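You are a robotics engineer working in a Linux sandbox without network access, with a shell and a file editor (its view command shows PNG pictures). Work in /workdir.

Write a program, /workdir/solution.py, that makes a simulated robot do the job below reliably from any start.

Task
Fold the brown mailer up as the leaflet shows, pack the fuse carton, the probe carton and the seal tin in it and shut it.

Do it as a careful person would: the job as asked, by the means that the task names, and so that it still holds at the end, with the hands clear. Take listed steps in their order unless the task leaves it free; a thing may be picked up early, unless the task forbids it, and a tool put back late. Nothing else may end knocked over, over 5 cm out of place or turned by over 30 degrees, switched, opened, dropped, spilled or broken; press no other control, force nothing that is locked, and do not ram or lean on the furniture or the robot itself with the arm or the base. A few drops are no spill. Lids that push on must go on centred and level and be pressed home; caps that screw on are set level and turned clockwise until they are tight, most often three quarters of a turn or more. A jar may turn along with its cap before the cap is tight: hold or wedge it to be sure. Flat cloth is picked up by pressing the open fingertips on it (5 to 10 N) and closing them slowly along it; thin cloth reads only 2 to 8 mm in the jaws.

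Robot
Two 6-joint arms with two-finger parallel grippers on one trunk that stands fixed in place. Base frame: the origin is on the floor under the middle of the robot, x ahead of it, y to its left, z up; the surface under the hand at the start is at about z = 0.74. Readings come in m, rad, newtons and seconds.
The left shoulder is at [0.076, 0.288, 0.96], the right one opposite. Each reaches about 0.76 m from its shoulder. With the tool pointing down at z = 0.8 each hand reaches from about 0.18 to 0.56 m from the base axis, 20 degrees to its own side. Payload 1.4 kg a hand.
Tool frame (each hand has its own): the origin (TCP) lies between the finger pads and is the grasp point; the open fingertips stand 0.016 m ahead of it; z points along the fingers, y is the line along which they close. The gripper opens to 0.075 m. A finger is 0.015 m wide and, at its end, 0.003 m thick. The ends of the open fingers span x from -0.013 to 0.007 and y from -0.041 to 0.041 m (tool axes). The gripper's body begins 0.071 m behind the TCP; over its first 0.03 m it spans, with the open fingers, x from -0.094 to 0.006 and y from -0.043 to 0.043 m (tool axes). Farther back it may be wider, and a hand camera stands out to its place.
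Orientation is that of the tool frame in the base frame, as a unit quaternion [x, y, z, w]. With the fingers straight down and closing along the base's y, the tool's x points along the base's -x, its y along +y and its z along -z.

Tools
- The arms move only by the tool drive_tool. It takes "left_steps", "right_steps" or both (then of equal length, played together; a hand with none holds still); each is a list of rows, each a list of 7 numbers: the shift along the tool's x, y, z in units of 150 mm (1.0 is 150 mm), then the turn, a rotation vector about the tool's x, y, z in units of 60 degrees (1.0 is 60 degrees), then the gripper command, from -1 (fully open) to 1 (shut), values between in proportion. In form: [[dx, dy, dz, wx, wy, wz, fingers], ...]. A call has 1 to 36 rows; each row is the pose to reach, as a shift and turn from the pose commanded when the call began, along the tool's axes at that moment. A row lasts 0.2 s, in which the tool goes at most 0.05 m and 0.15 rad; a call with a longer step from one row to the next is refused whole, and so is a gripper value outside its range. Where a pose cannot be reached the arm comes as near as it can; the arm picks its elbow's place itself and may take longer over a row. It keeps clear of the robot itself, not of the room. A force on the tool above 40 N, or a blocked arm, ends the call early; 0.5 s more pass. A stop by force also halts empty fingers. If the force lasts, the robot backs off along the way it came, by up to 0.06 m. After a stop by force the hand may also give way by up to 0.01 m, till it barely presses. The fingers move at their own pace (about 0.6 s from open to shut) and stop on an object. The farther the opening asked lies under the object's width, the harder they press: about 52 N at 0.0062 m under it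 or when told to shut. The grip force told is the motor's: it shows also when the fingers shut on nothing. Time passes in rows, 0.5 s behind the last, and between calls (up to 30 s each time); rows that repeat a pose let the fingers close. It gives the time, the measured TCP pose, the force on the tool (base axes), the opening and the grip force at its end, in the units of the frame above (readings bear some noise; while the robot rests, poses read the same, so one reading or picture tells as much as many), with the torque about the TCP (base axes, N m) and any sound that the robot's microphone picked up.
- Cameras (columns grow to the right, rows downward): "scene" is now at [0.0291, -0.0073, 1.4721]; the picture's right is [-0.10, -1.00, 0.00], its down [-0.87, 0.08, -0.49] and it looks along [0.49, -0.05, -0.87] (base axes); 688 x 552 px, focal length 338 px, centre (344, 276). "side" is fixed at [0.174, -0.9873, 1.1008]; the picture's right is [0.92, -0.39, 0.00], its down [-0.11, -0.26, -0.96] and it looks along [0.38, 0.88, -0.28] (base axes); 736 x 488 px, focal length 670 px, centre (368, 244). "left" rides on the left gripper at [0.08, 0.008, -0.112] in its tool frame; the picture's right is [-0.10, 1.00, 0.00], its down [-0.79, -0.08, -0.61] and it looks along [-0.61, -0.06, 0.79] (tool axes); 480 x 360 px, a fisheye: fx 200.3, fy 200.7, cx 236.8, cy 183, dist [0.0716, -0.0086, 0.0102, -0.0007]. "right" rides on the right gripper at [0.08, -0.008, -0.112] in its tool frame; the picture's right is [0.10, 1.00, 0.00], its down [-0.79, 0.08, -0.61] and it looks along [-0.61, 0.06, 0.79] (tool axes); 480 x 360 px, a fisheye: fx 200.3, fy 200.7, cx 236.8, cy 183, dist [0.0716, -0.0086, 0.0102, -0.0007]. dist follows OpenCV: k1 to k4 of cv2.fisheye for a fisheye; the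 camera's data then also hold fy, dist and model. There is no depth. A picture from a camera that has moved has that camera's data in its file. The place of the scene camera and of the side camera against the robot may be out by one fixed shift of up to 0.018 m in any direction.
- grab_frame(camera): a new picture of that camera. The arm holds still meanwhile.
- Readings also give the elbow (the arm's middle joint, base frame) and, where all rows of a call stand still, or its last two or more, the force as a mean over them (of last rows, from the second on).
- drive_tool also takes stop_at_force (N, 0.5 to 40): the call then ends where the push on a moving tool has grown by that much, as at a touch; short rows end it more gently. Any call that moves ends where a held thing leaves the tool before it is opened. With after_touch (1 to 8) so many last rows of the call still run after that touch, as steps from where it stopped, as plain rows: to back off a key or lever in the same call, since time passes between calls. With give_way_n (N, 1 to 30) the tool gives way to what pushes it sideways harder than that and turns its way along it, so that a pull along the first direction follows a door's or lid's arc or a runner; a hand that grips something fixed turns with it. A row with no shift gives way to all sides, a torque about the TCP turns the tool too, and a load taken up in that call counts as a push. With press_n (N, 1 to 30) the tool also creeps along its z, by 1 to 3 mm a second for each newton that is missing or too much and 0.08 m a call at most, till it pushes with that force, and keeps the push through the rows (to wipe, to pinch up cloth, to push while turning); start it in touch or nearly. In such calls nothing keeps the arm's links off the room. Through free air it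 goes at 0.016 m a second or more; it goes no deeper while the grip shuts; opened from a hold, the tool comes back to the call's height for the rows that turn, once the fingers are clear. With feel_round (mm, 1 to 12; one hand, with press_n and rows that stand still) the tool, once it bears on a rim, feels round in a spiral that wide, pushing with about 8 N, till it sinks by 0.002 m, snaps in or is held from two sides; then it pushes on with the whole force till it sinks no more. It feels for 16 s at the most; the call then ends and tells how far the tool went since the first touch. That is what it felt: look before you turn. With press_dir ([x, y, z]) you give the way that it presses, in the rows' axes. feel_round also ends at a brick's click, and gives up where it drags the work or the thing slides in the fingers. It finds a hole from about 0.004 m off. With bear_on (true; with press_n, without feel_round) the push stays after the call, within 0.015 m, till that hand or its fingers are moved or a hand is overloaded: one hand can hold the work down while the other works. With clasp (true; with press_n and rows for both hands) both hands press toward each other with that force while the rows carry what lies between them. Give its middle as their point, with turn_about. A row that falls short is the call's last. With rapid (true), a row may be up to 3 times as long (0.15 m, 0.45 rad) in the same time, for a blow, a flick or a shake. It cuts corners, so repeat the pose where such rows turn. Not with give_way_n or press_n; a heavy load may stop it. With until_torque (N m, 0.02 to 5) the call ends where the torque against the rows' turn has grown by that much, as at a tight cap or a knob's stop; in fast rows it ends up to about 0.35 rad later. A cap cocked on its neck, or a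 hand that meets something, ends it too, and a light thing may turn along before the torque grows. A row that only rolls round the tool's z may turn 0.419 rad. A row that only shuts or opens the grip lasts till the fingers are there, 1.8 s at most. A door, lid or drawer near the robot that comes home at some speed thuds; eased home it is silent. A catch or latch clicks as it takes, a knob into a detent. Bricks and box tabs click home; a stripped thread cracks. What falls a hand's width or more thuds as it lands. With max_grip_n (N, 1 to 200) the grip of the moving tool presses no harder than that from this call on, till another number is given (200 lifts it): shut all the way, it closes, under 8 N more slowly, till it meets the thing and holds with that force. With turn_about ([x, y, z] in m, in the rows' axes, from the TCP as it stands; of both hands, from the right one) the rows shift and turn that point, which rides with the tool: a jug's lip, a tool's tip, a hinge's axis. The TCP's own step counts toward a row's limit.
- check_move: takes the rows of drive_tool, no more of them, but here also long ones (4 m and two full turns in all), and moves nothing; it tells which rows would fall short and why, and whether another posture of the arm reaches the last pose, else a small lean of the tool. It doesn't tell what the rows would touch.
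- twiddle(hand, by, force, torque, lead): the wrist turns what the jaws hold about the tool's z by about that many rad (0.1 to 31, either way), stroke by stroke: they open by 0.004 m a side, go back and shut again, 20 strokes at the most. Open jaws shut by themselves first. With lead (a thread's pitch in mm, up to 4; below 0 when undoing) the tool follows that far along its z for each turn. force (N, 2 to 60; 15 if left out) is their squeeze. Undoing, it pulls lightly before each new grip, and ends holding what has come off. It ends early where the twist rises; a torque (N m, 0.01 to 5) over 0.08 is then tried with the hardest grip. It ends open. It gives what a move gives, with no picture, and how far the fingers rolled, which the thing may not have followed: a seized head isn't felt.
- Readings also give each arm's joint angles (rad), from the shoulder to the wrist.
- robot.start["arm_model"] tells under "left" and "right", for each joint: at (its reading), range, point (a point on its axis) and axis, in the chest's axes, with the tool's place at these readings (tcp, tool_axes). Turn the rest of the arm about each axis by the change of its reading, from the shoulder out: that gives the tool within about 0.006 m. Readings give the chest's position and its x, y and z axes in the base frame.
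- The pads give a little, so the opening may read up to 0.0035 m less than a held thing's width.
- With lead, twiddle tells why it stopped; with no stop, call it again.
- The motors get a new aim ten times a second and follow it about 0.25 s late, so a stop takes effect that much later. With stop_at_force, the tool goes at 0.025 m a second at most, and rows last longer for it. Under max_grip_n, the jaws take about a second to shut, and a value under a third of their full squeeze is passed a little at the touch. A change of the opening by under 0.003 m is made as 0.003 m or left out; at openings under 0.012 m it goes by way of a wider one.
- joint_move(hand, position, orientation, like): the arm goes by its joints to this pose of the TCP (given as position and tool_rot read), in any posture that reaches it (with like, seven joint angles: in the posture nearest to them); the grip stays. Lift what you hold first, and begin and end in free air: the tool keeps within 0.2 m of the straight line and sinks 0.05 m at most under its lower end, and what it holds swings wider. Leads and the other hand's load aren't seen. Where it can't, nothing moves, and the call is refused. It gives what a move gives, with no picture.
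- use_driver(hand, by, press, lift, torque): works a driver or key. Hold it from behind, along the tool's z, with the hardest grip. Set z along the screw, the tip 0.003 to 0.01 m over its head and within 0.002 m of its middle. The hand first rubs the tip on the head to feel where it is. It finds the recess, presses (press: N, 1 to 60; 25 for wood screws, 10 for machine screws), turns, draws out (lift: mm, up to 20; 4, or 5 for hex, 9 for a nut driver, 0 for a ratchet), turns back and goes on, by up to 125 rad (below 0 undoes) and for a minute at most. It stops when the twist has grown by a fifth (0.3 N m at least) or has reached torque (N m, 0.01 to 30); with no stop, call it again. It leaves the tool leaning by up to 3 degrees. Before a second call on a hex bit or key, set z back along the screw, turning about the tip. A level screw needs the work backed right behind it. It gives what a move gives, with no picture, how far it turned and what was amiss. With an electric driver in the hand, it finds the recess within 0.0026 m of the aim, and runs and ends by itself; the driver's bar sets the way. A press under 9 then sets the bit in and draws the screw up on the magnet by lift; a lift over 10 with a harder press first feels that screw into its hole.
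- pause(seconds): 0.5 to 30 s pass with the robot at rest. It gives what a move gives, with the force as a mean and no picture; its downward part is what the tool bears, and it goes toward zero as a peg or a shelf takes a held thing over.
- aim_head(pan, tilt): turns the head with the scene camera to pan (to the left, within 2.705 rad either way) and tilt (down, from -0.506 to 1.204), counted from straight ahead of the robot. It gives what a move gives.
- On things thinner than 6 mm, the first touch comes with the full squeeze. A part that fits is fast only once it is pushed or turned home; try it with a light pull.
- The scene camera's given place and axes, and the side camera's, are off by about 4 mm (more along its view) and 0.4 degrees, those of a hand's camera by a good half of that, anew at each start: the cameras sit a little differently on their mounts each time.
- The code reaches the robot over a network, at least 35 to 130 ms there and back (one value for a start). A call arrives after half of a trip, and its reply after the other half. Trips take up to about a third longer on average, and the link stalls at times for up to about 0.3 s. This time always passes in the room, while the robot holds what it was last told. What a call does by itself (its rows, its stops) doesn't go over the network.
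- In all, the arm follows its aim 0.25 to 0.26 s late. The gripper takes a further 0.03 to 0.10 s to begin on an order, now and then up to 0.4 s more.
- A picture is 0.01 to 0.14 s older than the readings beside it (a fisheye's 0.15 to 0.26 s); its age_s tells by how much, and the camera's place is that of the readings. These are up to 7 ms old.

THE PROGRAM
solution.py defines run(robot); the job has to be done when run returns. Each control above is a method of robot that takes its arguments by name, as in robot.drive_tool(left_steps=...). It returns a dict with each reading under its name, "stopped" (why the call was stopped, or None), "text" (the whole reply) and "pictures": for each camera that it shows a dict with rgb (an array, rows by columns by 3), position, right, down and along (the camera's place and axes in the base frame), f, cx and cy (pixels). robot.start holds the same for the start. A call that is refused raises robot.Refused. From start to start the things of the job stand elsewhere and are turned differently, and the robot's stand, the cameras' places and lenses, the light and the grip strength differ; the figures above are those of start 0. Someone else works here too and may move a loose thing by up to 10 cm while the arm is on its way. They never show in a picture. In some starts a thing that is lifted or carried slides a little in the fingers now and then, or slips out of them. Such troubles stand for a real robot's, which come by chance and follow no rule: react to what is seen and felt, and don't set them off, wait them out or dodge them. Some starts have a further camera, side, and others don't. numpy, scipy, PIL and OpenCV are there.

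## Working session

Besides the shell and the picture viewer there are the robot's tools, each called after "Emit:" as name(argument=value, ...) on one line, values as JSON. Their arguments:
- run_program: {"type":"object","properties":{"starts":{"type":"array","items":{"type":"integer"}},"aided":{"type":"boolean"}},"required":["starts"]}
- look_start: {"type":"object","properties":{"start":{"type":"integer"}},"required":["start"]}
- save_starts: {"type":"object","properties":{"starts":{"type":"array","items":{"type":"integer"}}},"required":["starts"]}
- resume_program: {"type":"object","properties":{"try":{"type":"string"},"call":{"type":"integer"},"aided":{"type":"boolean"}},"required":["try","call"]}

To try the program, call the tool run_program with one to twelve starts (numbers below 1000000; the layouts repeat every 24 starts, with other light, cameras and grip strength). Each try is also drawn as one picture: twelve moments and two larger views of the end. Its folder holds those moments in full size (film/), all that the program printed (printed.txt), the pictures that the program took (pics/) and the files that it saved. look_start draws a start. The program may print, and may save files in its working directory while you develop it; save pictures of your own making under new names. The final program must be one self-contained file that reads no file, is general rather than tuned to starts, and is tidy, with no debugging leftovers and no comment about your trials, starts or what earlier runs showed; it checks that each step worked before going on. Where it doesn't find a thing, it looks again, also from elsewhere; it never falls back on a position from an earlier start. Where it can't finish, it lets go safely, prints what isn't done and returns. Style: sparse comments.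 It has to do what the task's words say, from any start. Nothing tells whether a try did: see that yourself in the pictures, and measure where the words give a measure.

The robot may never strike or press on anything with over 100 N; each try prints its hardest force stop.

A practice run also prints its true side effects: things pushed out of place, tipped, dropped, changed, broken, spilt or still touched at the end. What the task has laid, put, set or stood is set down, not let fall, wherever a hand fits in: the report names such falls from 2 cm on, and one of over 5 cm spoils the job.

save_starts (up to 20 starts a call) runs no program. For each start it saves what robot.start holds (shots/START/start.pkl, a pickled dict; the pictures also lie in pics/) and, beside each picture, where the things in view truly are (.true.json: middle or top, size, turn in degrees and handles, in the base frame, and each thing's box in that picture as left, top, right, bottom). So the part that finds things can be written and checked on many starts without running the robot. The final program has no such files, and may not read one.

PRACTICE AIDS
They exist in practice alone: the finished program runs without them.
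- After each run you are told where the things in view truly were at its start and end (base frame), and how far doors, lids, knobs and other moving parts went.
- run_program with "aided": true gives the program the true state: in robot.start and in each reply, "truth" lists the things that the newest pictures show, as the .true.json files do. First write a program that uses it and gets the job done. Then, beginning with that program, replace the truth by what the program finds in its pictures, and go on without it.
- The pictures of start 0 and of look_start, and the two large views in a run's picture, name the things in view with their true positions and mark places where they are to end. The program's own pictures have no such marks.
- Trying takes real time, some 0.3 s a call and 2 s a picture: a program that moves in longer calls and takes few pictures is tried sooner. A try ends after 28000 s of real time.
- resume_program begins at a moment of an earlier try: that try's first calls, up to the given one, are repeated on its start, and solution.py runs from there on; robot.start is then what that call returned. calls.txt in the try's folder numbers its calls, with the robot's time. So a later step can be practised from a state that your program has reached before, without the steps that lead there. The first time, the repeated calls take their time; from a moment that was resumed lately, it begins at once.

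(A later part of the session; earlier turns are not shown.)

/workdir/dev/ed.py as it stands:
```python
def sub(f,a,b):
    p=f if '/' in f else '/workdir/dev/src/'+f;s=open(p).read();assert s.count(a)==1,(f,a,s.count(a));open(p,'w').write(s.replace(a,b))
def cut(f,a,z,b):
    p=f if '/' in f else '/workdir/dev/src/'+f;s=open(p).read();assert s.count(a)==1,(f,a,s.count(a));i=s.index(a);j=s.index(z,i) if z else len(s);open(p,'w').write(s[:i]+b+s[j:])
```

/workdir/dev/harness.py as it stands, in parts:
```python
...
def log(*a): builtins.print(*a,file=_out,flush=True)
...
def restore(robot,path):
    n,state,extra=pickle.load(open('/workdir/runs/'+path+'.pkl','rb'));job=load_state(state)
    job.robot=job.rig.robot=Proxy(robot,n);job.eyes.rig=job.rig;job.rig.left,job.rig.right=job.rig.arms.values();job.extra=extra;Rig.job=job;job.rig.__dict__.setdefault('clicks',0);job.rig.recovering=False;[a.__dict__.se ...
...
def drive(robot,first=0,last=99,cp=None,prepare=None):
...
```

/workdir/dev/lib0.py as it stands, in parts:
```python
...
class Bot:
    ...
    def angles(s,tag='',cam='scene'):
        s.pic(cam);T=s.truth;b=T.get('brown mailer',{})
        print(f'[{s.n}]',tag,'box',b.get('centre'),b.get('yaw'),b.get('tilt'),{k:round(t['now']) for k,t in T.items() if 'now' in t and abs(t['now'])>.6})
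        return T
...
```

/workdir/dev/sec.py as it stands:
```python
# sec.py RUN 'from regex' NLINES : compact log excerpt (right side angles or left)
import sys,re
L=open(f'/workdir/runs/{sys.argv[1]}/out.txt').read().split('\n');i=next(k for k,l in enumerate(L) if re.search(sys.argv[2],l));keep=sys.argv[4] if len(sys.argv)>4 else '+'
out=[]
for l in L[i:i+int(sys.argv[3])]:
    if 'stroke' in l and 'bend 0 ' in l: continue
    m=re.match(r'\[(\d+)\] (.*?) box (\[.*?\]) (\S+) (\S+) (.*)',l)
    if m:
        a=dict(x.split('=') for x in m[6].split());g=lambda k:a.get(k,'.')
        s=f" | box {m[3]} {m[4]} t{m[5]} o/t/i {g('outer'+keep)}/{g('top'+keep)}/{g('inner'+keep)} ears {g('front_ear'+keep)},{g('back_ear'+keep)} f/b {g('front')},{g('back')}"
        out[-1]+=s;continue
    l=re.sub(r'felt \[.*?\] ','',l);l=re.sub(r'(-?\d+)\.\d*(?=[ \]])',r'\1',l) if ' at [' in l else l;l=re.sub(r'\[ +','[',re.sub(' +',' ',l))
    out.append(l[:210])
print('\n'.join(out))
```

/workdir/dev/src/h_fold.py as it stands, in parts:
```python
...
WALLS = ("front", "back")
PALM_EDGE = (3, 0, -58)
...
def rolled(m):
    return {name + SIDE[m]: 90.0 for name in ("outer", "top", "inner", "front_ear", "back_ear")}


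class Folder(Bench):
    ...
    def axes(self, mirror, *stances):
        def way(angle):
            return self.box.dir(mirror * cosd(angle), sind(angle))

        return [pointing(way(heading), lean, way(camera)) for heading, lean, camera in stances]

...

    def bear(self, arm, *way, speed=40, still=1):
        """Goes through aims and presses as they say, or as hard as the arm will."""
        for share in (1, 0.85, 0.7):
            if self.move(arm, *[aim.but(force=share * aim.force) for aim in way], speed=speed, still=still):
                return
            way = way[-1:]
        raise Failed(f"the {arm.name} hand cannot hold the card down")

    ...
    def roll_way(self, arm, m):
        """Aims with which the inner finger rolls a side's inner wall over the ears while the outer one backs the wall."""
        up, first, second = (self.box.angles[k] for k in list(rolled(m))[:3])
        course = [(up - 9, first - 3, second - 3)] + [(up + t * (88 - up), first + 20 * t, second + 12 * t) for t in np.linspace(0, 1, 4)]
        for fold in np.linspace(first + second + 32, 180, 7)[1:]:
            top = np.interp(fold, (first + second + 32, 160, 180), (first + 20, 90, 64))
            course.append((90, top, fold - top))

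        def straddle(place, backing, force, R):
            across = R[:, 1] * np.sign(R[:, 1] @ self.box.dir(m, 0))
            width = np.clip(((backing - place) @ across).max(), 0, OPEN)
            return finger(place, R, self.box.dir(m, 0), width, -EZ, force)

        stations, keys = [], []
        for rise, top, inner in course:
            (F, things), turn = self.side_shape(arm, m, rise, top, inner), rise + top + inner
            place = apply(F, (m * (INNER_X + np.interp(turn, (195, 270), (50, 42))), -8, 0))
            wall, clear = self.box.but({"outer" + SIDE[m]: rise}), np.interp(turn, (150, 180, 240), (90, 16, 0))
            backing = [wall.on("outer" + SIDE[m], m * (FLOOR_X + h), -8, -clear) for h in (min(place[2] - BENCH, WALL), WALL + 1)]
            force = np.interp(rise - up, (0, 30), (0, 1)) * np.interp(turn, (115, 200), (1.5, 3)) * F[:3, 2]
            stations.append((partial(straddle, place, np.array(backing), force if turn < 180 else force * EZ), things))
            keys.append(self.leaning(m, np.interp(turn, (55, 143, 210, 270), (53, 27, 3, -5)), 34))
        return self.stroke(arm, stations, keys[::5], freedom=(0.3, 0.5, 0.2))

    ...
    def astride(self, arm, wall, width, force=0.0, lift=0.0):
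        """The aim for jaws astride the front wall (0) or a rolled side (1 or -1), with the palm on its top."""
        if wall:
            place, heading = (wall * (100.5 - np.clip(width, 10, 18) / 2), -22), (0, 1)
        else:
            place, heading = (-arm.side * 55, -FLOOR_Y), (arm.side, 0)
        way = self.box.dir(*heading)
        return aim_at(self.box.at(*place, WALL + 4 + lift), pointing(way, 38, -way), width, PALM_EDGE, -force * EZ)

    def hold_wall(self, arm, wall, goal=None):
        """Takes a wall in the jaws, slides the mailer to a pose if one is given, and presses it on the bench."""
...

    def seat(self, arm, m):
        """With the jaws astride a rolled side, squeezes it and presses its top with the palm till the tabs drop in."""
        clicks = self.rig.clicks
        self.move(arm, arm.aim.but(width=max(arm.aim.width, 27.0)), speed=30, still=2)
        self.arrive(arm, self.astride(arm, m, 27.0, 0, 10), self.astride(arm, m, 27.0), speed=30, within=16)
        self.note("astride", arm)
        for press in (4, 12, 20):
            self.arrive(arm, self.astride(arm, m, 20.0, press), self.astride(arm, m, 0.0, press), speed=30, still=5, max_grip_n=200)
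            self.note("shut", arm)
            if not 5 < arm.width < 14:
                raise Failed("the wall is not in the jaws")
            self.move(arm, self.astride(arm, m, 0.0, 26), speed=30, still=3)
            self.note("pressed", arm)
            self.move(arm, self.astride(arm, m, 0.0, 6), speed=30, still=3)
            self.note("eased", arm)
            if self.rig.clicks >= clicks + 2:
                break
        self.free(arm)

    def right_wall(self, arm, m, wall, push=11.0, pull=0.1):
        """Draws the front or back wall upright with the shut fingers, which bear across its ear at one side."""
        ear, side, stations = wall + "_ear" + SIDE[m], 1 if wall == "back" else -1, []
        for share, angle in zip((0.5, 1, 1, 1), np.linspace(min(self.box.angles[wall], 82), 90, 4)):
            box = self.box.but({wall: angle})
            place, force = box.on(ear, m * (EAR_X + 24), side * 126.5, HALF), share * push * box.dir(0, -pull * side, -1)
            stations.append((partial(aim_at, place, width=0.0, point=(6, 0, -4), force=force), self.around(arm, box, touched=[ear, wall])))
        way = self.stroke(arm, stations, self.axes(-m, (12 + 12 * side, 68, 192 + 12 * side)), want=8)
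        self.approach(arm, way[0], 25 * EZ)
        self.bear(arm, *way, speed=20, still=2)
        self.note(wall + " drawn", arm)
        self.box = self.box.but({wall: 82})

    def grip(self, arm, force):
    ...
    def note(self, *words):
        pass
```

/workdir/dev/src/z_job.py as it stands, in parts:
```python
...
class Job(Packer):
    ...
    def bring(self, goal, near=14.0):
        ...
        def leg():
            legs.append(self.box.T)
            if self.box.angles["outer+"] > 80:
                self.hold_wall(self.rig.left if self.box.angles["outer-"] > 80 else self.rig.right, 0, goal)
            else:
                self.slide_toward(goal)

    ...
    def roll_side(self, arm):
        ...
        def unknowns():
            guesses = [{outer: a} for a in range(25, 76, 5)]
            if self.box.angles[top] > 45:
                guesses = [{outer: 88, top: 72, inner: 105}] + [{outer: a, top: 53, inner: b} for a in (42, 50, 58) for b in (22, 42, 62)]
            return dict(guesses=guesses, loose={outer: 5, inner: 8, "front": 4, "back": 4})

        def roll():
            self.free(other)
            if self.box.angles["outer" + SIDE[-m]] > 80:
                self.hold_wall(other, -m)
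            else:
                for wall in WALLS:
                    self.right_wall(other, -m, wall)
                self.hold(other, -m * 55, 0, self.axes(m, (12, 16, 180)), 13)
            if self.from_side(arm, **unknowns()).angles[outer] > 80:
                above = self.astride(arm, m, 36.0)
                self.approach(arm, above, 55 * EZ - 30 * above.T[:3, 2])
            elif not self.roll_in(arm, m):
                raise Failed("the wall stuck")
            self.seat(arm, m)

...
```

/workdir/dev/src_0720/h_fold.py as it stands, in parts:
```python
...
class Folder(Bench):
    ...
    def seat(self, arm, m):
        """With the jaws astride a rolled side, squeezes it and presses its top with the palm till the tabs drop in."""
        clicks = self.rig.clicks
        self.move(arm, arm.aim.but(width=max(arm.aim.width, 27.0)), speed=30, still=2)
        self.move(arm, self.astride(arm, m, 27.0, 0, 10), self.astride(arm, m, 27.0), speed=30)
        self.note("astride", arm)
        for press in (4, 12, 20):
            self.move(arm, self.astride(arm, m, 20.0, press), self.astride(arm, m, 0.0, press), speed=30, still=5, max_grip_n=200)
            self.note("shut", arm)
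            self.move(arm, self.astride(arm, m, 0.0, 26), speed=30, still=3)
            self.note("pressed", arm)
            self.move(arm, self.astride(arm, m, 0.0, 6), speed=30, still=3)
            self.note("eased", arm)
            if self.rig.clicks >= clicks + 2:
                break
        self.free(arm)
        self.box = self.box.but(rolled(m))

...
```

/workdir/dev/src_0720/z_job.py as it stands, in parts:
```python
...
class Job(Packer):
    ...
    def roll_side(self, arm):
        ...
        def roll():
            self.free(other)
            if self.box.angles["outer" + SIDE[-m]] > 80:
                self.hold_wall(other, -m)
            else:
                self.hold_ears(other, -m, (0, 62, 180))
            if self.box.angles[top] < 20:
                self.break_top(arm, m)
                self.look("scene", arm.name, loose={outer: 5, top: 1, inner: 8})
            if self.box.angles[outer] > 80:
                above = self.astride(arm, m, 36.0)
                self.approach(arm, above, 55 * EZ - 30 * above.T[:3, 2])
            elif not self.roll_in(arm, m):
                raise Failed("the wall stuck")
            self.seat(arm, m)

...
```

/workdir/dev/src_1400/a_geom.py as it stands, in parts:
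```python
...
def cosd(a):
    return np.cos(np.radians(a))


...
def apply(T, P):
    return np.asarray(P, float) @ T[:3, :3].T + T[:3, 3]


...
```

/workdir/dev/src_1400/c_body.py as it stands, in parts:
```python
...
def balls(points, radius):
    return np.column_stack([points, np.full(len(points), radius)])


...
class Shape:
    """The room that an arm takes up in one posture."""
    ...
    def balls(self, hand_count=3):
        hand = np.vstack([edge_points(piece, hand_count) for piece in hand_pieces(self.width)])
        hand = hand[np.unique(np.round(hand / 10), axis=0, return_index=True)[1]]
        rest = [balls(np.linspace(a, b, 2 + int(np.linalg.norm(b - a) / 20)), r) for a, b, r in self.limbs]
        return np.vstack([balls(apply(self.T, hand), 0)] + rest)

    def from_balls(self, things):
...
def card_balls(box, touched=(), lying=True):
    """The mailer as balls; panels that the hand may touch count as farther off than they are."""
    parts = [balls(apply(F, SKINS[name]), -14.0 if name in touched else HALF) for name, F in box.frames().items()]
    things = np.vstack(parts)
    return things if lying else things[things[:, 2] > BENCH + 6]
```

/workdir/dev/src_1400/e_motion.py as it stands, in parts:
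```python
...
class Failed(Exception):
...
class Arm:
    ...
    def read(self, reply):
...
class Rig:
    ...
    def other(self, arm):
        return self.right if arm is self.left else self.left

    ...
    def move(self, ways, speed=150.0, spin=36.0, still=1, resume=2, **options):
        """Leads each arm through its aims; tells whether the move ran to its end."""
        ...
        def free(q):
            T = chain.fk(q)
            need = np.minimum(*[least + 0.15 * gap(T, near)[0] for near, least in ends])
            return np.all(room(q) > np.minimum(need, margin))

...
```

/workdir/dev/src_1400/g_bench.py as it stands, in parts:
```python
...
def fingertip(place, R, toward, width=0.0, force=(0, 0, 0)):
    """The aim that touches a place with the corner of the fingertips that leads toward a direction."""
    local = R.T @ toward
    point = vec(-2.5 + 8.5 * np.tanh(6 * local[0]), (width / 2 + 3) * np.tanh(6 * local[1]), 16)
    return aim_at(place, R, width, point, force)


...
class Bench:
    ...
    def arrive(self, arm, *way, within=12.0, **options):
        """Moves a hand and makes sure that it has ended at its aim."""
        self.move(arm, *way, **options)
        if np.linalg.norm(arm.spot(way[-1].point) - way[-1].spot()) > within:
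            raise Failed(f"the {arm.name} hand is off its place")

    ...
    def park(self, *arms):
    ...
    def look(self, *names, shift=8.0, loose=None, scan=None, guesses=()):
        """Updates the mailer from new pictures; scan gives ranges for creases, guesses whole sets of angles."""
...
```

Emit:
resume_program(try="059_start11", call=438, aided=true)

```text
start 11: the program ran to its end; ended at 939 s after 86 calls; force stops 0; side effects: none; picture: runs/060_start11/film.png
truly, at the start (base frame, m): brown mailer middle [0.398, -0.08, 0.741], turned -75.0 degrees; fuse carton middle [0.554, 0.248, 0.748], turned 60.0 degrees; brown mailer inside top [0.402, -0.079, 0.743], turned -75.0 degrees; probe carton middle [0.395, 0.305, 0.75], turned -78.0 degrees; seal tin middle [0.338, -0.312, 0.748], turned -7.0 degrees; brown mailer front wall middle [0.306, -0.105, 0.741], turned to 0.0 degrees (shut 90.0, open 0.0); brown mailer right front ear middle [0.34, -0.223, 0.741], turned to -0.0 degrees (shut 90.0, open 0.0); brown mailer left inner wall middle [0.343, 0.12, 0.741], turned to 0.0 degrees (shut 90.0, open 0.0); brown mailer left wall top middle [0.353, 0.084, 0.741], turned to 0.0 degrees (shut 90.0, open 0.0); brown mailer right outer wall middle [0.433, -0.207, 0.741], turned to 0.0 degrees (shut 90.0, open 0.0); brown mailer left front ear middle [0.275, 0.013, 0.741], turned to -0.0 degrees (shut 90.0, open 0.0); brown mailer left outer wall middle [0.363, 0.048, 0.741], turned to 0.0 degrees (shut 90.0, open 0.0); brown mailer right wall top middle [0.443, -0.243, 0.741], turned to 0.0 degrees (shut 90.0, open 0.0); brown mailer back wall middle [0.49, -0.054, 0.741], turned to -0.0 degrees (shut 90.0, open 0.0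); brown mailer right inner wall middle [0.453, -0.279, 0.741], turned to 0.0 degrees (shut 90.0, open 0.0); brown mailer left back ear middle [0.456, 0.064, 0.741], turned to 0.0 degrees (shut 90.0, open 0.0)
truly, at the end (base frame, m): brown mailer middle [0.437, 0.014, 0.741], turned -89.0 degrees; fuse carton middle [0.324, 0.488, 0.748], turned 35.0 degrees; brown mailer inside top [0.441, 0.014, 0.743], turned -89.0 degrees; probe carton middle [0.323, 0.389, 0.75], turned -162.0 degrees; seal tin middle [0.334, -0.401, 0.748], turned -29.0 degrees
truly, parts that move: brown mailer front wall turns from 90 (shut) to 0 (open) degrees: 0 at the start, 0 to 92.2 on the way, 90.7 at the end; brown mailer right front ear turns from 90 (shut) to 0 (open) degrees: -0 at the start, -0 to 97.5 on the way, 89.6 at the end; brown mailer left inner wall turns from 90 (shut) to 0 (open) degrees: 0 at the start, 0 to 0 on the way, 0 at the end; brown mailer left wall top turns from 90 (shut) to 0 (open) degrees: 0 at the start, 0 to 0 on the way, -0 at the end; brown mailer right outer wall turns from 90 (shut) to 0 (open) degrees: 0 at the start, 0 to 91.2 on the way, 89.6 at the end; brown mailer left front ear turns from 90 (shut) to 0 (open) degrees: -0 at the start, -0 to 75.8 on the way, 73.6 at the end; brown mailer left outer wall turns from 90 (shut) to 0 (open) degrees: 0 at the start, 0 to 0.1 on the way, 0.1 at the end; brown mailer right wall top turns from 90 (shut) to 0 (open) degrees: 0 at the start, 0 to 89.6 on the way, 88.7 at the end
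```

```bash
cd /workdir; python3 dev/sec.py 060_start11 'shut r' 90
```

```text
[439] shut r at [94 -22 72] off [-0 -0 0] push [0 -0 -5] w 8.4 | box [434, 10, 741] -89.0 t0 o/t/i 90/58/122 ears 90,90 f/b 82,82
[441] pinned r at [94 -24 69] off [-0 -2 -2] push [-1 -0 -26] w 8.7 | box [434, 10, 741] -89.0 t0 o/t/i 90/60/120 ears 90,90 f/b 82,82
[447] front drawn l at [-101 -38 68] off [0 0 1] push [1 3 -17] w 0.0 | box [434, 10, 741] -89.0 t0 o/t/i 90/63/117 ears 90,90 f/b 91,83
[448] scene l at [-101 -38 68] off [0 0 1] push [1 3 -17] w 0.0 | box [434, 10, 741] -89.0 t0 o/t/i 90/63/117 ears 90,90 f/b 91,83
[451] front released l at [-126 -37 105] off [1 1 0] push [-0 -0 0] w 0.0 | box [434, 10, 742] -89.0 t0 o/t/i 90/64/116 ears 90,90 f/b 91,83
 ![455] stopped in row 10 (left hand): the arm was blocked; the commanded pose is now the measured one
 stop left tip [488. 79. 810.] aim [485. 84. 805.] cmd [387. 112. 710.] q [15. 35. 128. -37. 49. -43.] qc [16. 40. 132. -20. 52. -41.] furn 19 stand 392 fix 153 other 160 ['right_wall', 'bear']
 ![458] stopped in row 8 (left hand): the arm was blocked; the commanded pose is now the measured one
 stop left tip [487. 80. 809.] aim [485. 84. 805.] cmd [407. 108. 722.] q [15. 35. 128. -37. 49. -43.] qc [15. 39. 131. -21. 51. -41.] furn 19 stand 392 fix 152 other 159 ['right_wall', 'bear']
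[461] back drawn l at [-95 36 65] off [2 -1 -1] push [-1 -3 -10 ] w 0.0 | box [436, 11, 741] -89.0 t0 o/t/i 90/68/112 ears 90,90 f/b .,91
[462] scene l at [-95 36 65] off [2 -1 -1] push [-1 -3 -10 ] w 0.0 | box [436, 11, 741] -89.0 t0 o/t/i 90/68/112 ears 90,90 f/b .,91
[464] pressed r at [92 -22 67] off [-2 -0 -4] push [-2 -1 -29] w 8.7 | box [436, 11, 741] -89.0 t0 o/t/i 90/68/112 ears 90,90 f/b .,91
[465] scene r at [92 -22 67] off [-2 -0 -4] push [-2 -1 -29] w 8.7 | box [436, 11, 741] -89.0 t0 o/t/i 90/68/112 ears 90,90 f/b .,91
[467] grip 7 r at [92 -22 67] off [-2 -0 -4] push [-2 -1 -29 ] w 9.1 | box [436, 11, 741] -89.0 t0 o/t/i 90/68/112 ears 90,90 f/b .,91
[469] grip 4 r at [92 -22 67] off [-2 -0 -4] push [-2 -1 -28] w 9.1 | box [436, 11, 741] -89.0 t0 o/t/i 90/68/112 ears 90,90 f/b .,91
[470] scene r at [92 -22 67] off [-2 -0 -4] push [-2 -1 -28] w 9.1 | box [436, 11, 741] -89.0 t0 o/t/i 90/68/112 ears 90,90 f/b .,91
[472] open r at [89 -22 67] off [-3 -0 -4] push [-1 -1 -25] w 16.0 | box [436, 11, 741] -89.0 t0 o/t/i 90/73/100 ears 90,90 f/b .,91
[473] scene r at [89 -22 67] off [-3 -0 -4] push [-1 -1 -25] w 16.0 | box [436, 11, 741] -89.0 t0 o/t/i 90/73/100 ears 90,90 f/b .,91
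[475] shut r at [91 -19 72] off [-4 2 0] push [-2 -0 -19] w 8.7 | box [436, 12, 741] -89.0 t0 o/t/i 90/70/110 ears 90,90 f/b .,91
[476] scene r at [91 -19 72] off [-4 2 0] push [-2 -0 -19] w 8.7 | box [436, 12, 741] -89.0 t0 o/t/i 90/70/110 ears 90,90 f/b .,91
[478] pinned r at [92 -22 68] off [-2 -0 -3] push [-0 -1 -24] w 8.7 | box [436, 12, 741] -89.0 t0 o/t/i 90/70/110 ears 90,90 f/b .,91
[485] front drawn l at [-103 -42 69] off [-0 -3 3 ] push [2 4 -17] w 0.0 | box [436, 12, 741] -89.0 t0 o/t/i 90/71/109 ears 90,90 f/b 90,91
[486] scene l at [-103 -42 69] off [-0 -3 3 ] push [2 4 -17] w 0.0 | box [436, 12, 741] -89.0 t0 o/t/i 90/71/109 ears 90,90 f/b 90,91
[489] front released l at [-128 -42 107] off [0 -0 0] push [-0 -0 0] w 0.0 | box [436, 12, 742] -89.0 t0 o/t/i 90/71/109 ears 90,90 f/b .,91
 ![493] stopped in row 10 (left hand): the arm was blocked; the commanded pose is now the measured one
 stop left tip [493. 82. 809.] aim [485. 84. 805.] cmd [387. 112. 710.] q [15. 35. 128. -37. 50. -44.] qc [16. 40. 132. -20. 52. -41.] furn 20 stand 391 fix 152 other 160 ['right_wall', 'bear']
 ![496] stopped in row 8 (left hand): the arm was blocked; the commanded pose is now the measured one
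 stop left tip [493. 83. 809.] aim [485. 84. 805.] cmd [403. 106. 722.] q [15. 35. 128. -38. 50. -43.] qc [16. 39. 131. -21. 51. -41.] furn 20 stand 391 fix 152 other 157 ['right_wall', 'bear']
[499] back drawn l at [-99 40 66] off [-0 2 -0] push [-0 -3 -9] w 0.0 | box [437, 14, 741] -89.0 t0 o/t/i 90/72/108 ears 90,90 f/b .,91
[500] scene l at [-99 40 66] off [-0 2 -0] push [-0 -3 -9] w 0.0 | box [437, 14, 741] -89.0 t0 o/t/i 90/72/108 ears 90,90 f/b .,91
[502] pressed r at [90 -21 68] off [-4 0 -3] push [-1 -1 -28] w 8.7 | box [437, 14, 741] -89.0 t0 o/t/i 90/72/108 ears 90,90 f/b .,91
[503] scene r at [90 -21 68] off [-4 0 -3] push [-1 -1 -28] w 8.7 | box [437, 14, 741] -89.0 t0 o/t/i 90/72/108 ears 90,90 f/b .,91
[505] grip 7 r at [90 -21 68] off [-4 0 -3] push [-1 -1 -28] w 8.7 | box [437, 14, 741] -89.0 t0 o/t/i 90/72/108 ears 90,90 f/b .,91
[507] grip 4 r at [90 -21 68 ] off [-4 0 -4 ] push [-1 -1 -28] w 8.7 | box [437, 14, 741] -89.0 t0 o/t/i 90/72/108 ears 90,90 f/b .,91
[508] scene r at [90 -21 68 ] off [-4 0 -4 ] push [-1 -1 -28] w 8.7 | box [437, 14, 741] -89.0 t0 o/t/i 90/72/108 ears 90,90 f/b .,91
 ![510] heard: click, click
[510] open r at [89 -22 65] off [-4 -0 -6] push [-0 -2 -24] w 13.7 | box [437, 14, 741] -89.0 t0 o/t/i 90/89/91 ears 90,90 f/b .,91
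[511] scene r at [89 -22 65] off [-4 -0 -6] push [-0 -2 -24] w 13.7 | box [437, 14, 741] -89.0 t0 o/t/i 90/89/91 ears 90,90 f/b .,91
[513] shut r at [90 -19 69] off [-5 2 -2] push [-1 -2 -18] w 8.7 | box [437, 14, 741] -89.0 t0 o/t/i 90/90/91 ears 90,90 f/b .,91
[514] scene r at [90 -19 69] off [-5 2 -2] push [-1 -2 -18] w 8.7 | box [437, 14, 741] -89.0 t0 o/t/i 90/90/91 ears 90,90 f/b .,91
[523] end r at [527 -210 246] off [1 0 2] push [-0 0 -2 ] w 34.6 | box [437, 14, 741] -89.0 t0 o/t/i ././. ears .,. f/b .,.
```

```bash
cd /workdir; cat > /tmp/e3.py <<'EOF'
exec(open('/workdir/dev/ed.py').read())
sub('h_fold.py','def right_wall(self, arm, m, wall, push=11.0, pull=0.1):','def right_wall(self, arm, m, wall, pull):')
sub('h_fold.py','for share, angle in zip((0.5, 1, 1, 1), ','for push, angle in zip((5, 10, 10, 10), ')
sub('h_fold.py','share * push * box.dir','push * box.dir')
sub('h_fold.py','''        self.note(wall + " drawn", arm)
        self.box = self.box.but({wall: 82})
''','''        self.note(wall + " drawn", arm)
        self.box = self.box.but({wall: 82})
''')
sub('h_fold.py','width, PALM_EDGE, -force * EZ)','width, PALM_EDGE, -force * self.box.dir(0.1 * wall, 0, 1))')
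cut('h_fold.py','    def seat(','    def right_wall(','''    def seat(self, arm, m):
        """With the jaws astride a rolled side, squeezes and eases it under the palm till its tabs drop in.

        On the first side the ears stand too high for that, so the other hand draws their walls in while the jaws clamp them."""
        locked, first = self.rig.clicks + 2, self.box.angles["outer" + SIDE[-m]] < 80
        self.move(arm, arm.aim.but(width=max(arm.aim.width, 27.0)), speed=30, still=2)
        self.arrive(arm, self.astride(arm, m, 27.0, 0, 10), self.astride(arm, m, 27.0), speed=30, within=16)
        self.note("astride", arm)
        self.arrive(arm, self.astride(arm, m, 20.0, 4), self.astride(arm, m, 0.0, 4), speed=30, still=5, max_grip_n=200)
        self.note("shut", arm)
        if not 5 < arm.width < 14:
            raise Failed("the wall is not in the jaws")
        self.box = self.box.but({k: a for k, a in rolled(m).items() if k[:3] != "out"} | {"outer" + SIDE[m]: 90.0})
        for turn in range(12):
            self.bear(arm, self.astride(arm, m, 13.0 * (turn % 2), 28), speed=30, still=4, max_grip_n=12)
            self.note("eased" if turn % 2 else "pressed", arm)
            if self.rig.clicks >= locked:
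                break
            for wall in WALLS if first and turn % 4 == 0 else ():
                self.right_wall(self.rig.other(arm), -m, wall, 0.3)
        self.free(arm)

''')
sub('h_fold.py','self.box = self.box.but({k: a for k, a in rolled(m).items() if k[:3] != "out"} | {"outer" + SIDE[m]: 90.0})','self.box = self.box.but(rolled(m))')
sub('h_fold.py','def bear(self, arm, *way, speed=40, still=1):','def bear(self, arm, *way, speed=40, **options):')
sub('h_fold.py','for aim in way], speed=speed, still=still):','for aim in way], speed=speed, **options):')
sub('z_job.py','self.right_wall(other, -m, wall)','self.right_wall(other, -m, wall, 0.1)')
EOF
python3 /tmp/e3.py; grep -n -A60 "def roll_side" dev/src/z_job.py | sed -n 22,62p; cat dev/src/k_pack.py
```

```text
265-            guesses = [{outer: a, top: 26 if a > 25 else 8} for a in range(0, 61, 4)]
266-            return self.look("scene", arm.name, guesses=guesses, loose={outer: 4, top: 2}).angles[outer] >= 30
267-
268-        def unknowns():
269-            guesses = [{outer: a} for a in range(25, 76, 5)]
270-            if self.box.angles[top] > 45:
271-                guesses = [{outer: 88, top: 72, inner: 105}] + [{outer: a, top: 53, inner: b} for a in (42, 50, 58) for b in (22, 42, 62)]
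272-            return dict(guesses=guesses, loose={outer: 5, inner: 8, "front": 4, "back": 4})
273-
274-        def roll():
275-            self.free(other)
276-            if self.box.angles["outer" + SIDE[-m]] > 80:
277-                self.hold_wall(other, -m)
278-            else:
279-                for wall in WALLS:
280-                    self.right_wall(other, -m, wall, 0.1)
281-                self.hold(other, -m * 55, 0, self.axes(m, (12, 16, 180)), 13)
282-            if self.from_side(arm, **unknowns()).angles[outer] > 80:
283-                above = self.astride(arm, m, 36.0)
284-                self.approach(arm, above, 55 * EZ - 30 * above.T[:3, 2])
285-            elif not self.roll_in(arm, m):
286-                raise Failed("the wall stuck")
287-            self.seat(arm, m)
288-
289-        def locked():
290-            self.park()
291-            if self.rig.clicks >= clicks + 2:
292-                self.box = self.box.but(rolled(m) | {"front": 88, "back": 88})
293-                return self.look()
294-            if self.box.angles["outer" + SIDE[-m]] < 80:
295-                self.box = self.box.but({"front": 82, "back": 80})
296-            self.look(**unknowns())
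297-            return False
298-
299-        self.step(f"start the {arm.name} side", start, partial(self.shows, arm, inner, 8, 0, 40, loose={outer: 3}), 7)
300-        self.step(f"lift the {arm.name} side", lift, lifted)
301-        self.step(f"roll the {arm.name} side in", roll, locked, 4)
302-
303-    def fill(self):
304-        def seen_packed(item):


GRIP = 10.0


def grasp(T, width, lean, slide, skew=0.0, tilt=0.0):
    """The aim for jaws across an item at the pose T, with the fingers leaning along its x."""
    R = T[:3, :3] @ rot(EZ, skew) @ rot(EX, tilt) @ pointing(EX, lean, -EX)
    return aim_at(apply(T, (slide, 0, 2.5 + 8.5 * abs(sind(lean)) + width / 2 * abs(sind(tilt)))), R, width)


class Packer(Closer):
    """The ways of finding and moving the things that go into the mailer."""

    def find(self, items, *names, reach=np.inf):
        """Updates items from new pictures, looking no farther than reach from where they were."""
        pics = [self.eyes.picture(name) for name in names or ["scene"]]
        frames = self.box.frames()
        walls = [apply(frames[k], [(*p, 0) for p in PANELS[k][3]]) for k in ("front", "outer+", "outer-") if self.box.angles[k] > 60]
        for pic in pics:
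            pic.hide([stand_piece(self.stand)] + walls, 1)
        for item in items:
            old, item.T, item.packed = item.T, find_item(pics, item, self.limits, reach), False
            if item.T is None:
                continue
            if old is not None and abs(wrap(yaw_of(item.T) - yaw_of(old))) > 90:
                item.T = item.T @ pose(R=rot(EZ, 180))
            x, y, _ = apply(inv(self.box.T), item.corners()).T
            if walls and abs(x.mean()) < FLOOR_X and abs(y.mean()) < FLOOR_Y:
                item.T[2, 3] += 2 * HALF
                item.packed = np.abs(x).max() < 82 and -53 < y.min() and y.max() < 66
        self.note("found")
        return all(item.T is not None for item in items)

    def seek(self, item):
        """Finds an item anew, if need be with the hands' cameras from several places."""
        if self.find([item], reach=130):
            return
        self.park()
        if self.find([item]):
            return
        for x, y in ((330, 60), (330, 380), (420, 250)):
            for arm in self.rig.arms.values():
                self.travel(arm, Aim(pose((x, arm.side * y, BENCH + 290), pointing(EX, 25, -EX)), OPEN))
                seen = self.find([item], arm.name)
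                self.park(arm)
                if seen:
                    return
        raise Failed(f"the {item.name} is nowhere to be seen")

    def choose_grasp(self, arm, item, goals):
        """A grasp that has room where the item lies and along one of the goals, each a list of its poses."""
        start, item.T = item.T, None
        things = self.around(arm)
        item.T, width = start, item.size[1]
        options = list(product(range(0, 360, 20) if item.round else (0, 180), (22, 12, 32, 2, 42, -10, -22), (24, 12),
                               [0] if item.round else (0, -10, 10, -22), (0, -14, 14, -26, 26), (0, -12, 12)))

        def cost(option):
            _, lean, spare, slide, skew, tilt = option
            return 0.05 * abs(lean - 20) - 0.15 * spare + 0.1 * abs(slide) + 0.25 * abs(skew) + 0.35 * abs(tilt)

        for need in (9, 4, 0, -5):
            ends = {}
            for heading, lean, spare, slide, skew, tilt in sorted(options, key=cost):
                turned = pose(R=rot(EZ, heading))
                opening = min(width / cosd(skew) + spare + 0.6 * abs(skew), OPEN)
                aim = grasp(start @ turned, opening, lean, slide, skew, tilt)
                if any(self.room(arm, aim.shifted(height * EZ), things) < max(need, 0) for height in (0, 35)):
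                    continue
                if (lean, slide) not in ends:
                    ways = ([grasp(T, width + 7, lean, slide) for T in goal] for goal in goals)
                    ends[lean, slide] = next((way for way in ways if all(self.room(arm, end, things) >= need - 6 for end in way)), None)
                if ends[lean, slide]:
                    return aim, ends[lean, slide]
        return None

    def pick(self, arm, item, aim):
        planned = item.T
        self.travel(arm, aim.shifted(35 * EZ))
        if not self.find([item], "scene", arm.name, reach=150):
            raise Moved(f"the {item.name} is gone")
        if item.round:
            item.T[:3, :3] = planned[:3, :3]
        shift, turn = gap(planned, item.T)
        if shift > 15 or turn > 15:
            raise Moved(f"the {item.name} has moved")
        aim = aim.but(T=item.T @ inv(planned) @ aim.T)
        arm.engaged = True
        self.arrive(arm, aim.shifted(30 * EZ), aim.shifted(20 * EZ), speed=40, still=2)
        lag = arm.spot() - arm.aim.spot()
        for depth in (-2, 1.5, 5, 8):
            self.move(arm, aim.shifted(-lag - depth * EZ), speed=30, still=2)
            held_up = (arm.spot() - arm.aim.spot() - lag)[2]
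            if held_up > 2.2:
                break
        self.note("down", arm)
        self.move(arm, arm.aim.shifted((held_up + 2.5) * EZ), still=0)
        self.grip(arm, GRIP)
        self.note("gripped", arm)
        arm.cargo = balls(apply(inv(arm.T), item.balls()[:, :3]), item.size[2] / 2)
        item.T, item.packed = None, False
        self.check_hold(arm, item)
        self.move(arm, arm.aim.shifted(35 * EZ), resume=0)

    def check_hold(self, arm, item):
        if not -7 < arm.width - item.size[1] < 4:
            raise Failed(f"the {item.name} is not in the jaws")

    def shift_item(self, arm, item, goals, by_way_of=None):
        """Picks an item up and sets it down along one of the goals; tells whether a grasp was found for that."""
        chosen = self.choose_grasp(arm, item, goals)
        if chosen is None:
            return False
        aim, way = chosen
        held = [end.but(width=0.0) for end in way]
        try:
            self.pick(arm, item, aim)
            if by_way_of is not None:
                low = held[0].shifted(by_way_of - held[0].spot())
                if self.room(arm, low, self.around(arm)) > 25:
                    self.travel(arm, low)
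            self.check_hold(arm, item)
            self.travel(arm, held[0])
            self.check_hold(arm, item)
            if by_way_of is not None:
                self.confirm(arm, 7.0)
            self.move(arm, *held[1:], held[-1].shifted(-5 * EZ), speed=50, still=2, resume=0)
            self.note("set down", arm)
            eased = arm.aim.shifted((arm.spot() - arm.aim.spot()) * 0.8 * EZ)
            self.move(arm, eased, eased.but(width=way[-1].width), still=4)
            item.T = flat_pose(*way[-1].spot()[:2], 0)
            self.move(arm, way[-1].shifted(25 * EZ), way[0].shifted((way[-1].spot() - way[1].spot()) * (1, 1, 0)), max_grip_n=200)
            arm.engaged = False
        except Failed:
            self.put_back(arm, item)
            raise
        finally:
            arm.cargo = None
        return True

    def put_back(self, arm, item):
        """Sets down whatever a hand may still hold, at a free place on the bench."""
        if arm.cargo is not None and arm.width > 8:
            hand = arm.aim.but(force=(0, 0, 0))
            above = hand.shifted(self.parking(arm, item)[0][0][:3, 3] + 5 * EZ - hand.spot())
            self.travel(arm, above)
            self.move(arm, above.shifted(-38 * EZ), speed=40, resume=0)
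        self.free(arm)

    def parking(self, arm, item, zone=None):
        """Goals for an item on its own side of the bench, clear of the other things and of a zone."""
        (near, _), (right, left) = self.limits
        others = np.vstack([self.standing, card_balls(self.box)] + [o.balls() for o in self.items if o is not item and o.T is not None])
        found = []
        for x, y in product(np.arange(near + 70, near + 330, 20), arm.side * np.arange(330, 660, 20)):
            outward = yaw_of(pose(R=axes(EZ, vec(x, y, 0) - arm.chain.points[0])))
            for turn in (0, -40, 40):
                T = flat_pose(x, y, outward + turn)
                corners = item.corners(T)
                if corners[:, 1].min() < right + 25 or corners[:, 1].max() > left - 25 or apart(item.balls(T), others) < 40:
                    continue
                if zone is None or (corners[:, :2] @ zone[:, :2].T + zone[:, 2]).max(1).min() > 10:
                    found.append((np.hypot(x - 330, abs(y) - 400) + 0.3 * abs(turn), [pose(35 * EZ) @ T, T]))
        if not found:
            raise Failed(f"there is no free place for the {item.name}")
        return [goal for _, goal in sorted(found, key=lambda pair: pair[0])[:60]]

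    def draw_near(self, arm, item):
        """Drags an item under a fingertip to where the arm can grasp it: toward its foot, or away if it lies too near."""
        start, inward = item.T, (arm.chain.points[0] - item.T[:3, 3]) * (1, 1, 0)
        inward = unit(inward) * np.sign(np.linalg.norm(inward) - 300)
        item.T = None
        things = self.around(arm)
        item.T = start
        places = [apply(start, (0, 0, item.size[2])) + t * inward for t in np.linspace(8, 108, 5)]
        ways = [self.dragging(arm, places, lean, camera) for lean in (35, 45, 55, 62, 0, -20) for camera in (0, -90, 90)]
        way = max(ways, key=lambda way: min(10, *[self.room(arm, aim, things) for aim in way + [way[0].shifted(20 * EZ)]]))
        self.travel(arm, way[0].shifted(20 * EZ))
        arm.engaged = True
        self.move(arm, way[0], way[0].but(force=-3 * EZ), *[aim.but(force=1.2 * inward - 3 * EZ) for aim in way], speed=40)
        self.free(arm)

    def hand_for(self, item):
        return self.rig.left if item.T[1, 3] > (60 if item.round else -60) else self.rig.right

    def set_aside(self, item, zone=None):
        arm = self.hand_for(item)
        self.park(self.rig.other(arm))
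        if not self.shift_item(arm, item, self.parking(arm, item, zone)):
            self.draw_near(arm, item)

    def pack(self, item, lowered_at, ends_at):
        """Lowers an item into the tray where there is room and slides it up to its place.

        The tin is taken across the tray and goes in tilted, which keeps the wrist off the upright lid."""
        arm, height = self.hand_for(item), 2 * HALF
        heading, y, tilt = (180, 20, 18) if item.round else (90, 4, 0)
        self.find([other for other in self.items if other.packed], reach=130)
        for other in self.items:
            if other.packed and apart(other.balls(), item.balls(self.box.T @ flat_pose(lowered_at, y, 90, height))) < -4:
                lowered_at = ends_at = apply(inv(self.box.T), other.T[:3, 3])[0]
                height += other.size[2]
        height += item.size[1] / 2 * sind(tilt)
        gliding = height + (2 if item.round else 6)
        way = ((lowered_at, y - 12 - 0.7 * tilt, 95), (lowered_at, y - tilt / 3, height + 26), (lowered_at, y, gliding),
               (ends_at, y, gliding), (ends_at, y, height))
        goal = [self.box.T @ pose(place, rot(EX, tilt) @ rot(EZ, heading)) for place in way]
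        self.park(self.rig.other(arm))
        if not self.shift_item(arm, item, [goal], self.box.at(-arm.side * 220, -15, 40)):
            self.set_aside(item)
```

```bash
cd /workdir; cat > /tmp/e4.py <<'EOF'
exec(open('/workdir/dev/ed.py').read())
sub('h_fold.py','self.bear(arm, *way, speed=20, still=2)\n        self.note(wall','self.bear(arm, *way, speed=20, still=2)\n        self.move(arm, way[-1].but(force=-6 * EZ))\n        self.note(wall')
sub('h_fold.py','''        for fold in np.linspace(first + second + 32, 180, 7)[1:]:
            top = np.interp(fold, (first + second + 32, 160, 180), (first + 20, 90, 64))
''','''        risen = min(first + second + 32, 155)
        for fold in np.linspace(risen, 180, 7)[1:]:
            top = np.interp(fold, (risen, 160, 180), (first + 20, 80, 64))
''')
sub('h_fold.py','place, heading = (-arm.side * 55, -FLOOR_Y), (arm.side, 0)','place, heading = (-arm.side * 55, -FLOOR_Y - WALL * cosd(self.box.angles["front"])), (arm.side, 0)')
cut('z_job.py','        def unknowns():','        def roll():','''        def unknowns():
            folds = ((26, 5), (38, 30), (40, 62), (53, 42), (53, 62))
            guesses = [{outer: 88, top: 72, inner: 105}] + [{outer: a, top: b, inner: c} for a in (35, 43, 51, 59) for b, c in folds]
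            return dict(guesses=guesses, loose={outer: 5, top: 3, inner: 8, "front": 4, "back": 4})

''')
sub('z_job.py','''            if self.box.angles["outer" + SIDE[-m]] < 80:
                self.box = self.box.but({"front": 82, "back": 80})
            self.look(**unknowns())
''','''            if self.box.angles[outer] > 80:
                self.box = self.box.but(dict(zip(rolled(m), (51, 45, 62, 81, 81))))
            self.look(**unknowns())
''')
sub('z_job.py','''            if self.box.angles["outer+"] > 80:
                self.hold_wall(self.rig.left if self.box.angles["outer-"] > 80 else self.rig.right, 0, goal)
''','''            if self.box.angles["front"] > 55:
                self.hold_wall(self.rig.right if self.box.angles["outer-"] < 80 < self.box.angles["outer+"] else self.rig.left, 0, goal)
''')
EOF
python3 /tmp/e4.py
cat > solution.py <<'EOF'
exec(open('/workdir/dev/harness.py').read())
def run(robot): drive(robot,9,12,cp='055_start11/cp_9',prepare=lambda job:setattr(job,'box',job.box.but({'front':72})))
EOF
cd dev; WHY=1 python3 mock.py 11 | head -30
```

```text
   stroke left room 0 bend 0 [(12, 37, 175)] -> [(12, 37, 175)]
       (12, 37, 175) joints 170 furn 40 stand 302 other 405 all 2
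   stroke left room 0 bend 1 [(12, 16, 180)] -> [(14, 15, -180)]
       (12, 16, 180) joints 170 furn 73 stand 266 other 398 all -1
   stroke right room 0 bend 0 [(168, 37, 5)] -> [(168, 37, 5)]
       (168, 37, 5) joints 172 furn 40 stand 168 other 394 all 0
   stroke right room 3 bend 0 [(132, 28, 0), (129, 30, 0), (118, 37, 0)] -> [(132, 28, 0), (129, 30, 0), (118, 37, 0)]
       (132, 28, 0) joints 168 furn 124 stand 379 other 37 all 15
       (131, 29, 0) joints 174 furn 121 stand 376 other 38 all 15
       (131, 29, 0) joints 180 furn 118 stand 373 other 40 all 15
       (130, 29, 0) joints 186 furn 116 stand 368 other 42 all 16
       (129, 30, 0) joints 191 furn 115 stand 363 other 44 all 16
       (129, 30, 0) joints 191 furn 117 stand 358 other 42 all 16
       (126, 31, 0) joints 188 furn 117 stand 355 other 38 all 17
       (124, 33, 0) joints 179 furn 106 stand 357 other 44 all 17
       (122, 34, 0) joints 170 furn 94 stand 358 other 50 all 17
       (120, 36, 0) joints 163 furn 82 stand 358 other 50 all 17
       (118, 37, 0) joints 156 furn 72 stand 358 other 51 all 17
 cpu 60.42483139038086
```

```bash
cd /workdir; cat > /tmp/t1.py <<'EOF'
exec(open('/workdir/dev/harness.py').read())
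def run(robot):
    job=restore(robot,'055_start11/cp_9');left,right=job.rig.arms.values();job.park()
    job.box=job.box.but({'front':83,'back':82})
    B=inv(job.box.T);th=card_balls(job.box,(),False);res=[]
    for x,y,h,l,c in product((-45,-55),(0,-10,-20),(0,15,30,45,60),(8,14,20,26),(150,165,180,195,210)):
        aim=fingertip(job.box.at(x,y,3),job.axes(1,(h,l,c))[0],-EZ);S=Shape(left.chain,left.chain.ik(aim.T),0)
        res.append((round(S.from_balls(th),1),round(float(apply(B,S.balls()[:,:3])[:,0].max())),x,y,h,l,c))
    for r in sorted(res,reverse=True)[:14]: log(r)
    log([r for r in res if r[2:]==(-55,0,15,14,180)])
EOF
cd dev; SOL=/tmp/t1.py python3 mock.py 11
```

```text
(np.float64(16.1), 41, -45, -20, 15, 8, 180)
(np.float64(15.8), 31, -55, -20, 15, 8, 180)
(np.float64(15.6), 48, -45, 0, 30, 8, 165)
(np.float64(15.3), 39, -55, 0, 45, 8, 165)
(np.float64(15.1), 50, -45, -20, 45, 8, 195)
(np.float64(15.1), 49, -45, 0, 45, 8, 165)
(np.float64(15.1), 39, -45, 0, 45, 14, 180)
(np.float64(15.1), 29, -55, 0, 45, 14, 180)
(np.float64(15.0), 38, -55, 0, 30, 8, 165)
(np.float64(14.9), 40, -55, -20, 45, 8, 195)
(np.float64(14.8), 42, -45, -20, 30, 8, 180)
(np.float64(14.7), 42, -55, -20, 60, 8, 195)
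(np.float64(14.7), 28, -45, 0, 30, 20, 180)
(np.float64(14.7), 18, -55, 0, 30, 20, 180)
 cpu 2.2237350940704346
```

```bash
cd /workdir; sed -i 's/self.hold(other, -m \* 55, 0, self.axes(m, (12, 16, 180)), 13)/self.hold(other, -m * 55, 0, self.axes(m, (30, 20, 180)), 13)/' dev/src/z_job.py; cd dev; python3 mock.py 11 | head
```

```text
   stroke left room 0 bend 0 [(12, 37, 175)] -> [(12, 37, 175)]
   stroke left room 0 bend 0 [(30, 20, 180)] -> [(30, 20, 180)]
   stroke right room 0 bend 0 [(168, 37, 5)] -> [(168, 37, 5)]
   stroke right room 3 bend 0 [(132, 28, 0), (129, 30, 0), (118, 37, 0)] -> [(132, 28, 0), (129, 30, 0), (118, 37, 0)]
 cpu 60.332173347473145
```

Emit:
resume_program(try="055_start11", call=342, aided=true)

```text
start 11: the program ran to its end; ended at 946 s after 183 calls; force stops 0; side effects: spares box right side is still touched; spares box right inner is still touched; picture: runs/061_start11/film.png
truly, at the start (base frame, m): brown mailer middle [0.398, -0.08, 0.741], turned -75.0 degrees; fuse carton middle [0.554, 0.248, 0.748], turned 60.0 degrees; brown mailer inside top [0.402, -0.079, 0.743], turned -75.0 degrees; probe carton middle [0.395, 0.305, 0.75], turned -78.0 degrees; seal tin middle [0.338, -0.312, 0.748], turned -7.0 degrees; brown mailer front wall middle [0.306, -0.105, 0.741], turned to 0.0 degrees (shut 90.0, open 0.0); brown mailer right front ear middle [0.34, -0.223, 0.741], turned to -0.0 degrees (shut 90.0, open 0.0); brown mailer left inner wall middle [0.343, 0.12, 0.741], turned to 0.0 degrees (shut 90.0, open 0.0); brown mailer left wall top middle [0.353, 0.084, 0.741], turned to 0.0 degrees (shut 90.0, open 0.0); brown mailer right outer wall middle [0.433, -0.207, 0.741], turned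 to 0.0 degrees (shut 90.0, open 0.0); brown mailer left front ear middle [0.275, 0.013, 0.741], turned to -0.0 degrees (shut 90.0, open 0.0); brown mailer left outer wall middle [0.363, 0.048, 0.741], turned to 0.0 degrees (shut 90.0, open 0.0); brown mailer right wall top middle [0.443, -0.243, 0.741], turned to 0.0 degrees (shut 90.0, open 0.0); brown mailer back wall middle [0.49, -0.054, 0.741], turned to -0.0 degrees (shut 90.0, open 0.0); brown mailer right inner wall middle [0.453, -0.279, 0.741], turned to 0.0 degrees (shut 90.0, open 0.0); brown mailer left back ear middle [0.456, 0.064, 0.741], turned to 0.0 degrees (shut 90.0, open 0.0)
truly, at the end (base frame, m): brown mailer middle [0.26, -0.427, 0.969], turned -123.0 degrees; fuse carton middle [0.324, 0.488, 0.748], turned 35.0 degrees; brown mailer inside top [0.263, -0.429, 0.968], turned -123.0 degrees; probe carton middle [0.323, 0.389, 0.75], turned -162.0 degrees; seal tin middle [0.334, -0.401, 0.748], turned -29.0 degrees; brown mailer right outer wall middle [0.224, -0.518, 1.004], turned to 90.1 degrees (shut 90.0, open 0.0); brown mailer right inner wall middle [0.231, -0.513, 1.006], turned to 116.5 degrees (shut 90.0, open 0.0); brown mailer right back ear middle [0.247, -0.531, 0.982], turned to 89.7 degrees (shut 90.0, open 0.0); brown mailer right wall top middle [0.245, -0.526, 1.032], turned to 60.2 degrees (shut 90.0, open 0.0); brown mailer right front ear middle [0.203, -0.498, 1.027], turned to 89.7 degrees (shut 90.0, open 0.0); brown mailer back wall middle [0.318, -0.466, 0.96], turned to 90.5 degrees (shut 90.0, open 0.0); brown mailer right lid wing middle [0.306, -0.585, 1.044], turned to 0.0 degrees (shut 90.0, open 0.0); brown mailer front wall middle [0.236, -0.405, 1.035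], turned to 83.9 degrees (shut 90.0, open 0.0); brown mailer lid middle [0.367, -0.491, 1.036], turned to 0.2 degrees (shut 90.0, open 0.0); brown mailer left front ear middle [0.31, -0.334, 1.013], turned to 75.8 degrees (shut 90.0, open 0.0); brown mailer left back ear middle [0.359, -0.365, 0.966], turned to 66.1 degrees (shut 90.0, open 0.0)
truly, parts that move: brown mailer front wall turns from 90 (shut) to 0 (open) degrees: 0 at the start, 0 to 92.2 on the way, 83.9 at the end; brown mailer right front ear turns from 90 (shut) to 0 (open) degrees: -0 at the start, -0 to 99.1 on the way, 89.7 at the end; brown mailer left inner wall turns from 90 (shut) to 0 (open) degrees: 0 at the start, 0 to 1.3 on the way, 1.3 at the end; brown mailer left wall top turns from 90 (shut) to 0 (open) degrees: 0 at the start, 0 to 2.5 on the way, 1.2 at the end; brown mailer right outer wall turns from 90 (shut) to 0 (open) degrees: 0 at the start, 0 to 91.1 on the way, 90.1 at the end; brown mailer left front ear turns from 90 (shut) to 0 (open) degrees: -0 at the start, -0 to 79.8 on the way, 75.8 at the end; brown mailer left outer wall turns from 90 (shut) to 0 (open) degrees: 0 at the start, 0 to 2.5 on the way, 0.7 at the end; brown mailer right wall top turns from 90 (shut) to 0 (open) degrees: 0 at the start, -0.6 to 70.6 on the way, 60.2 at the end
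```

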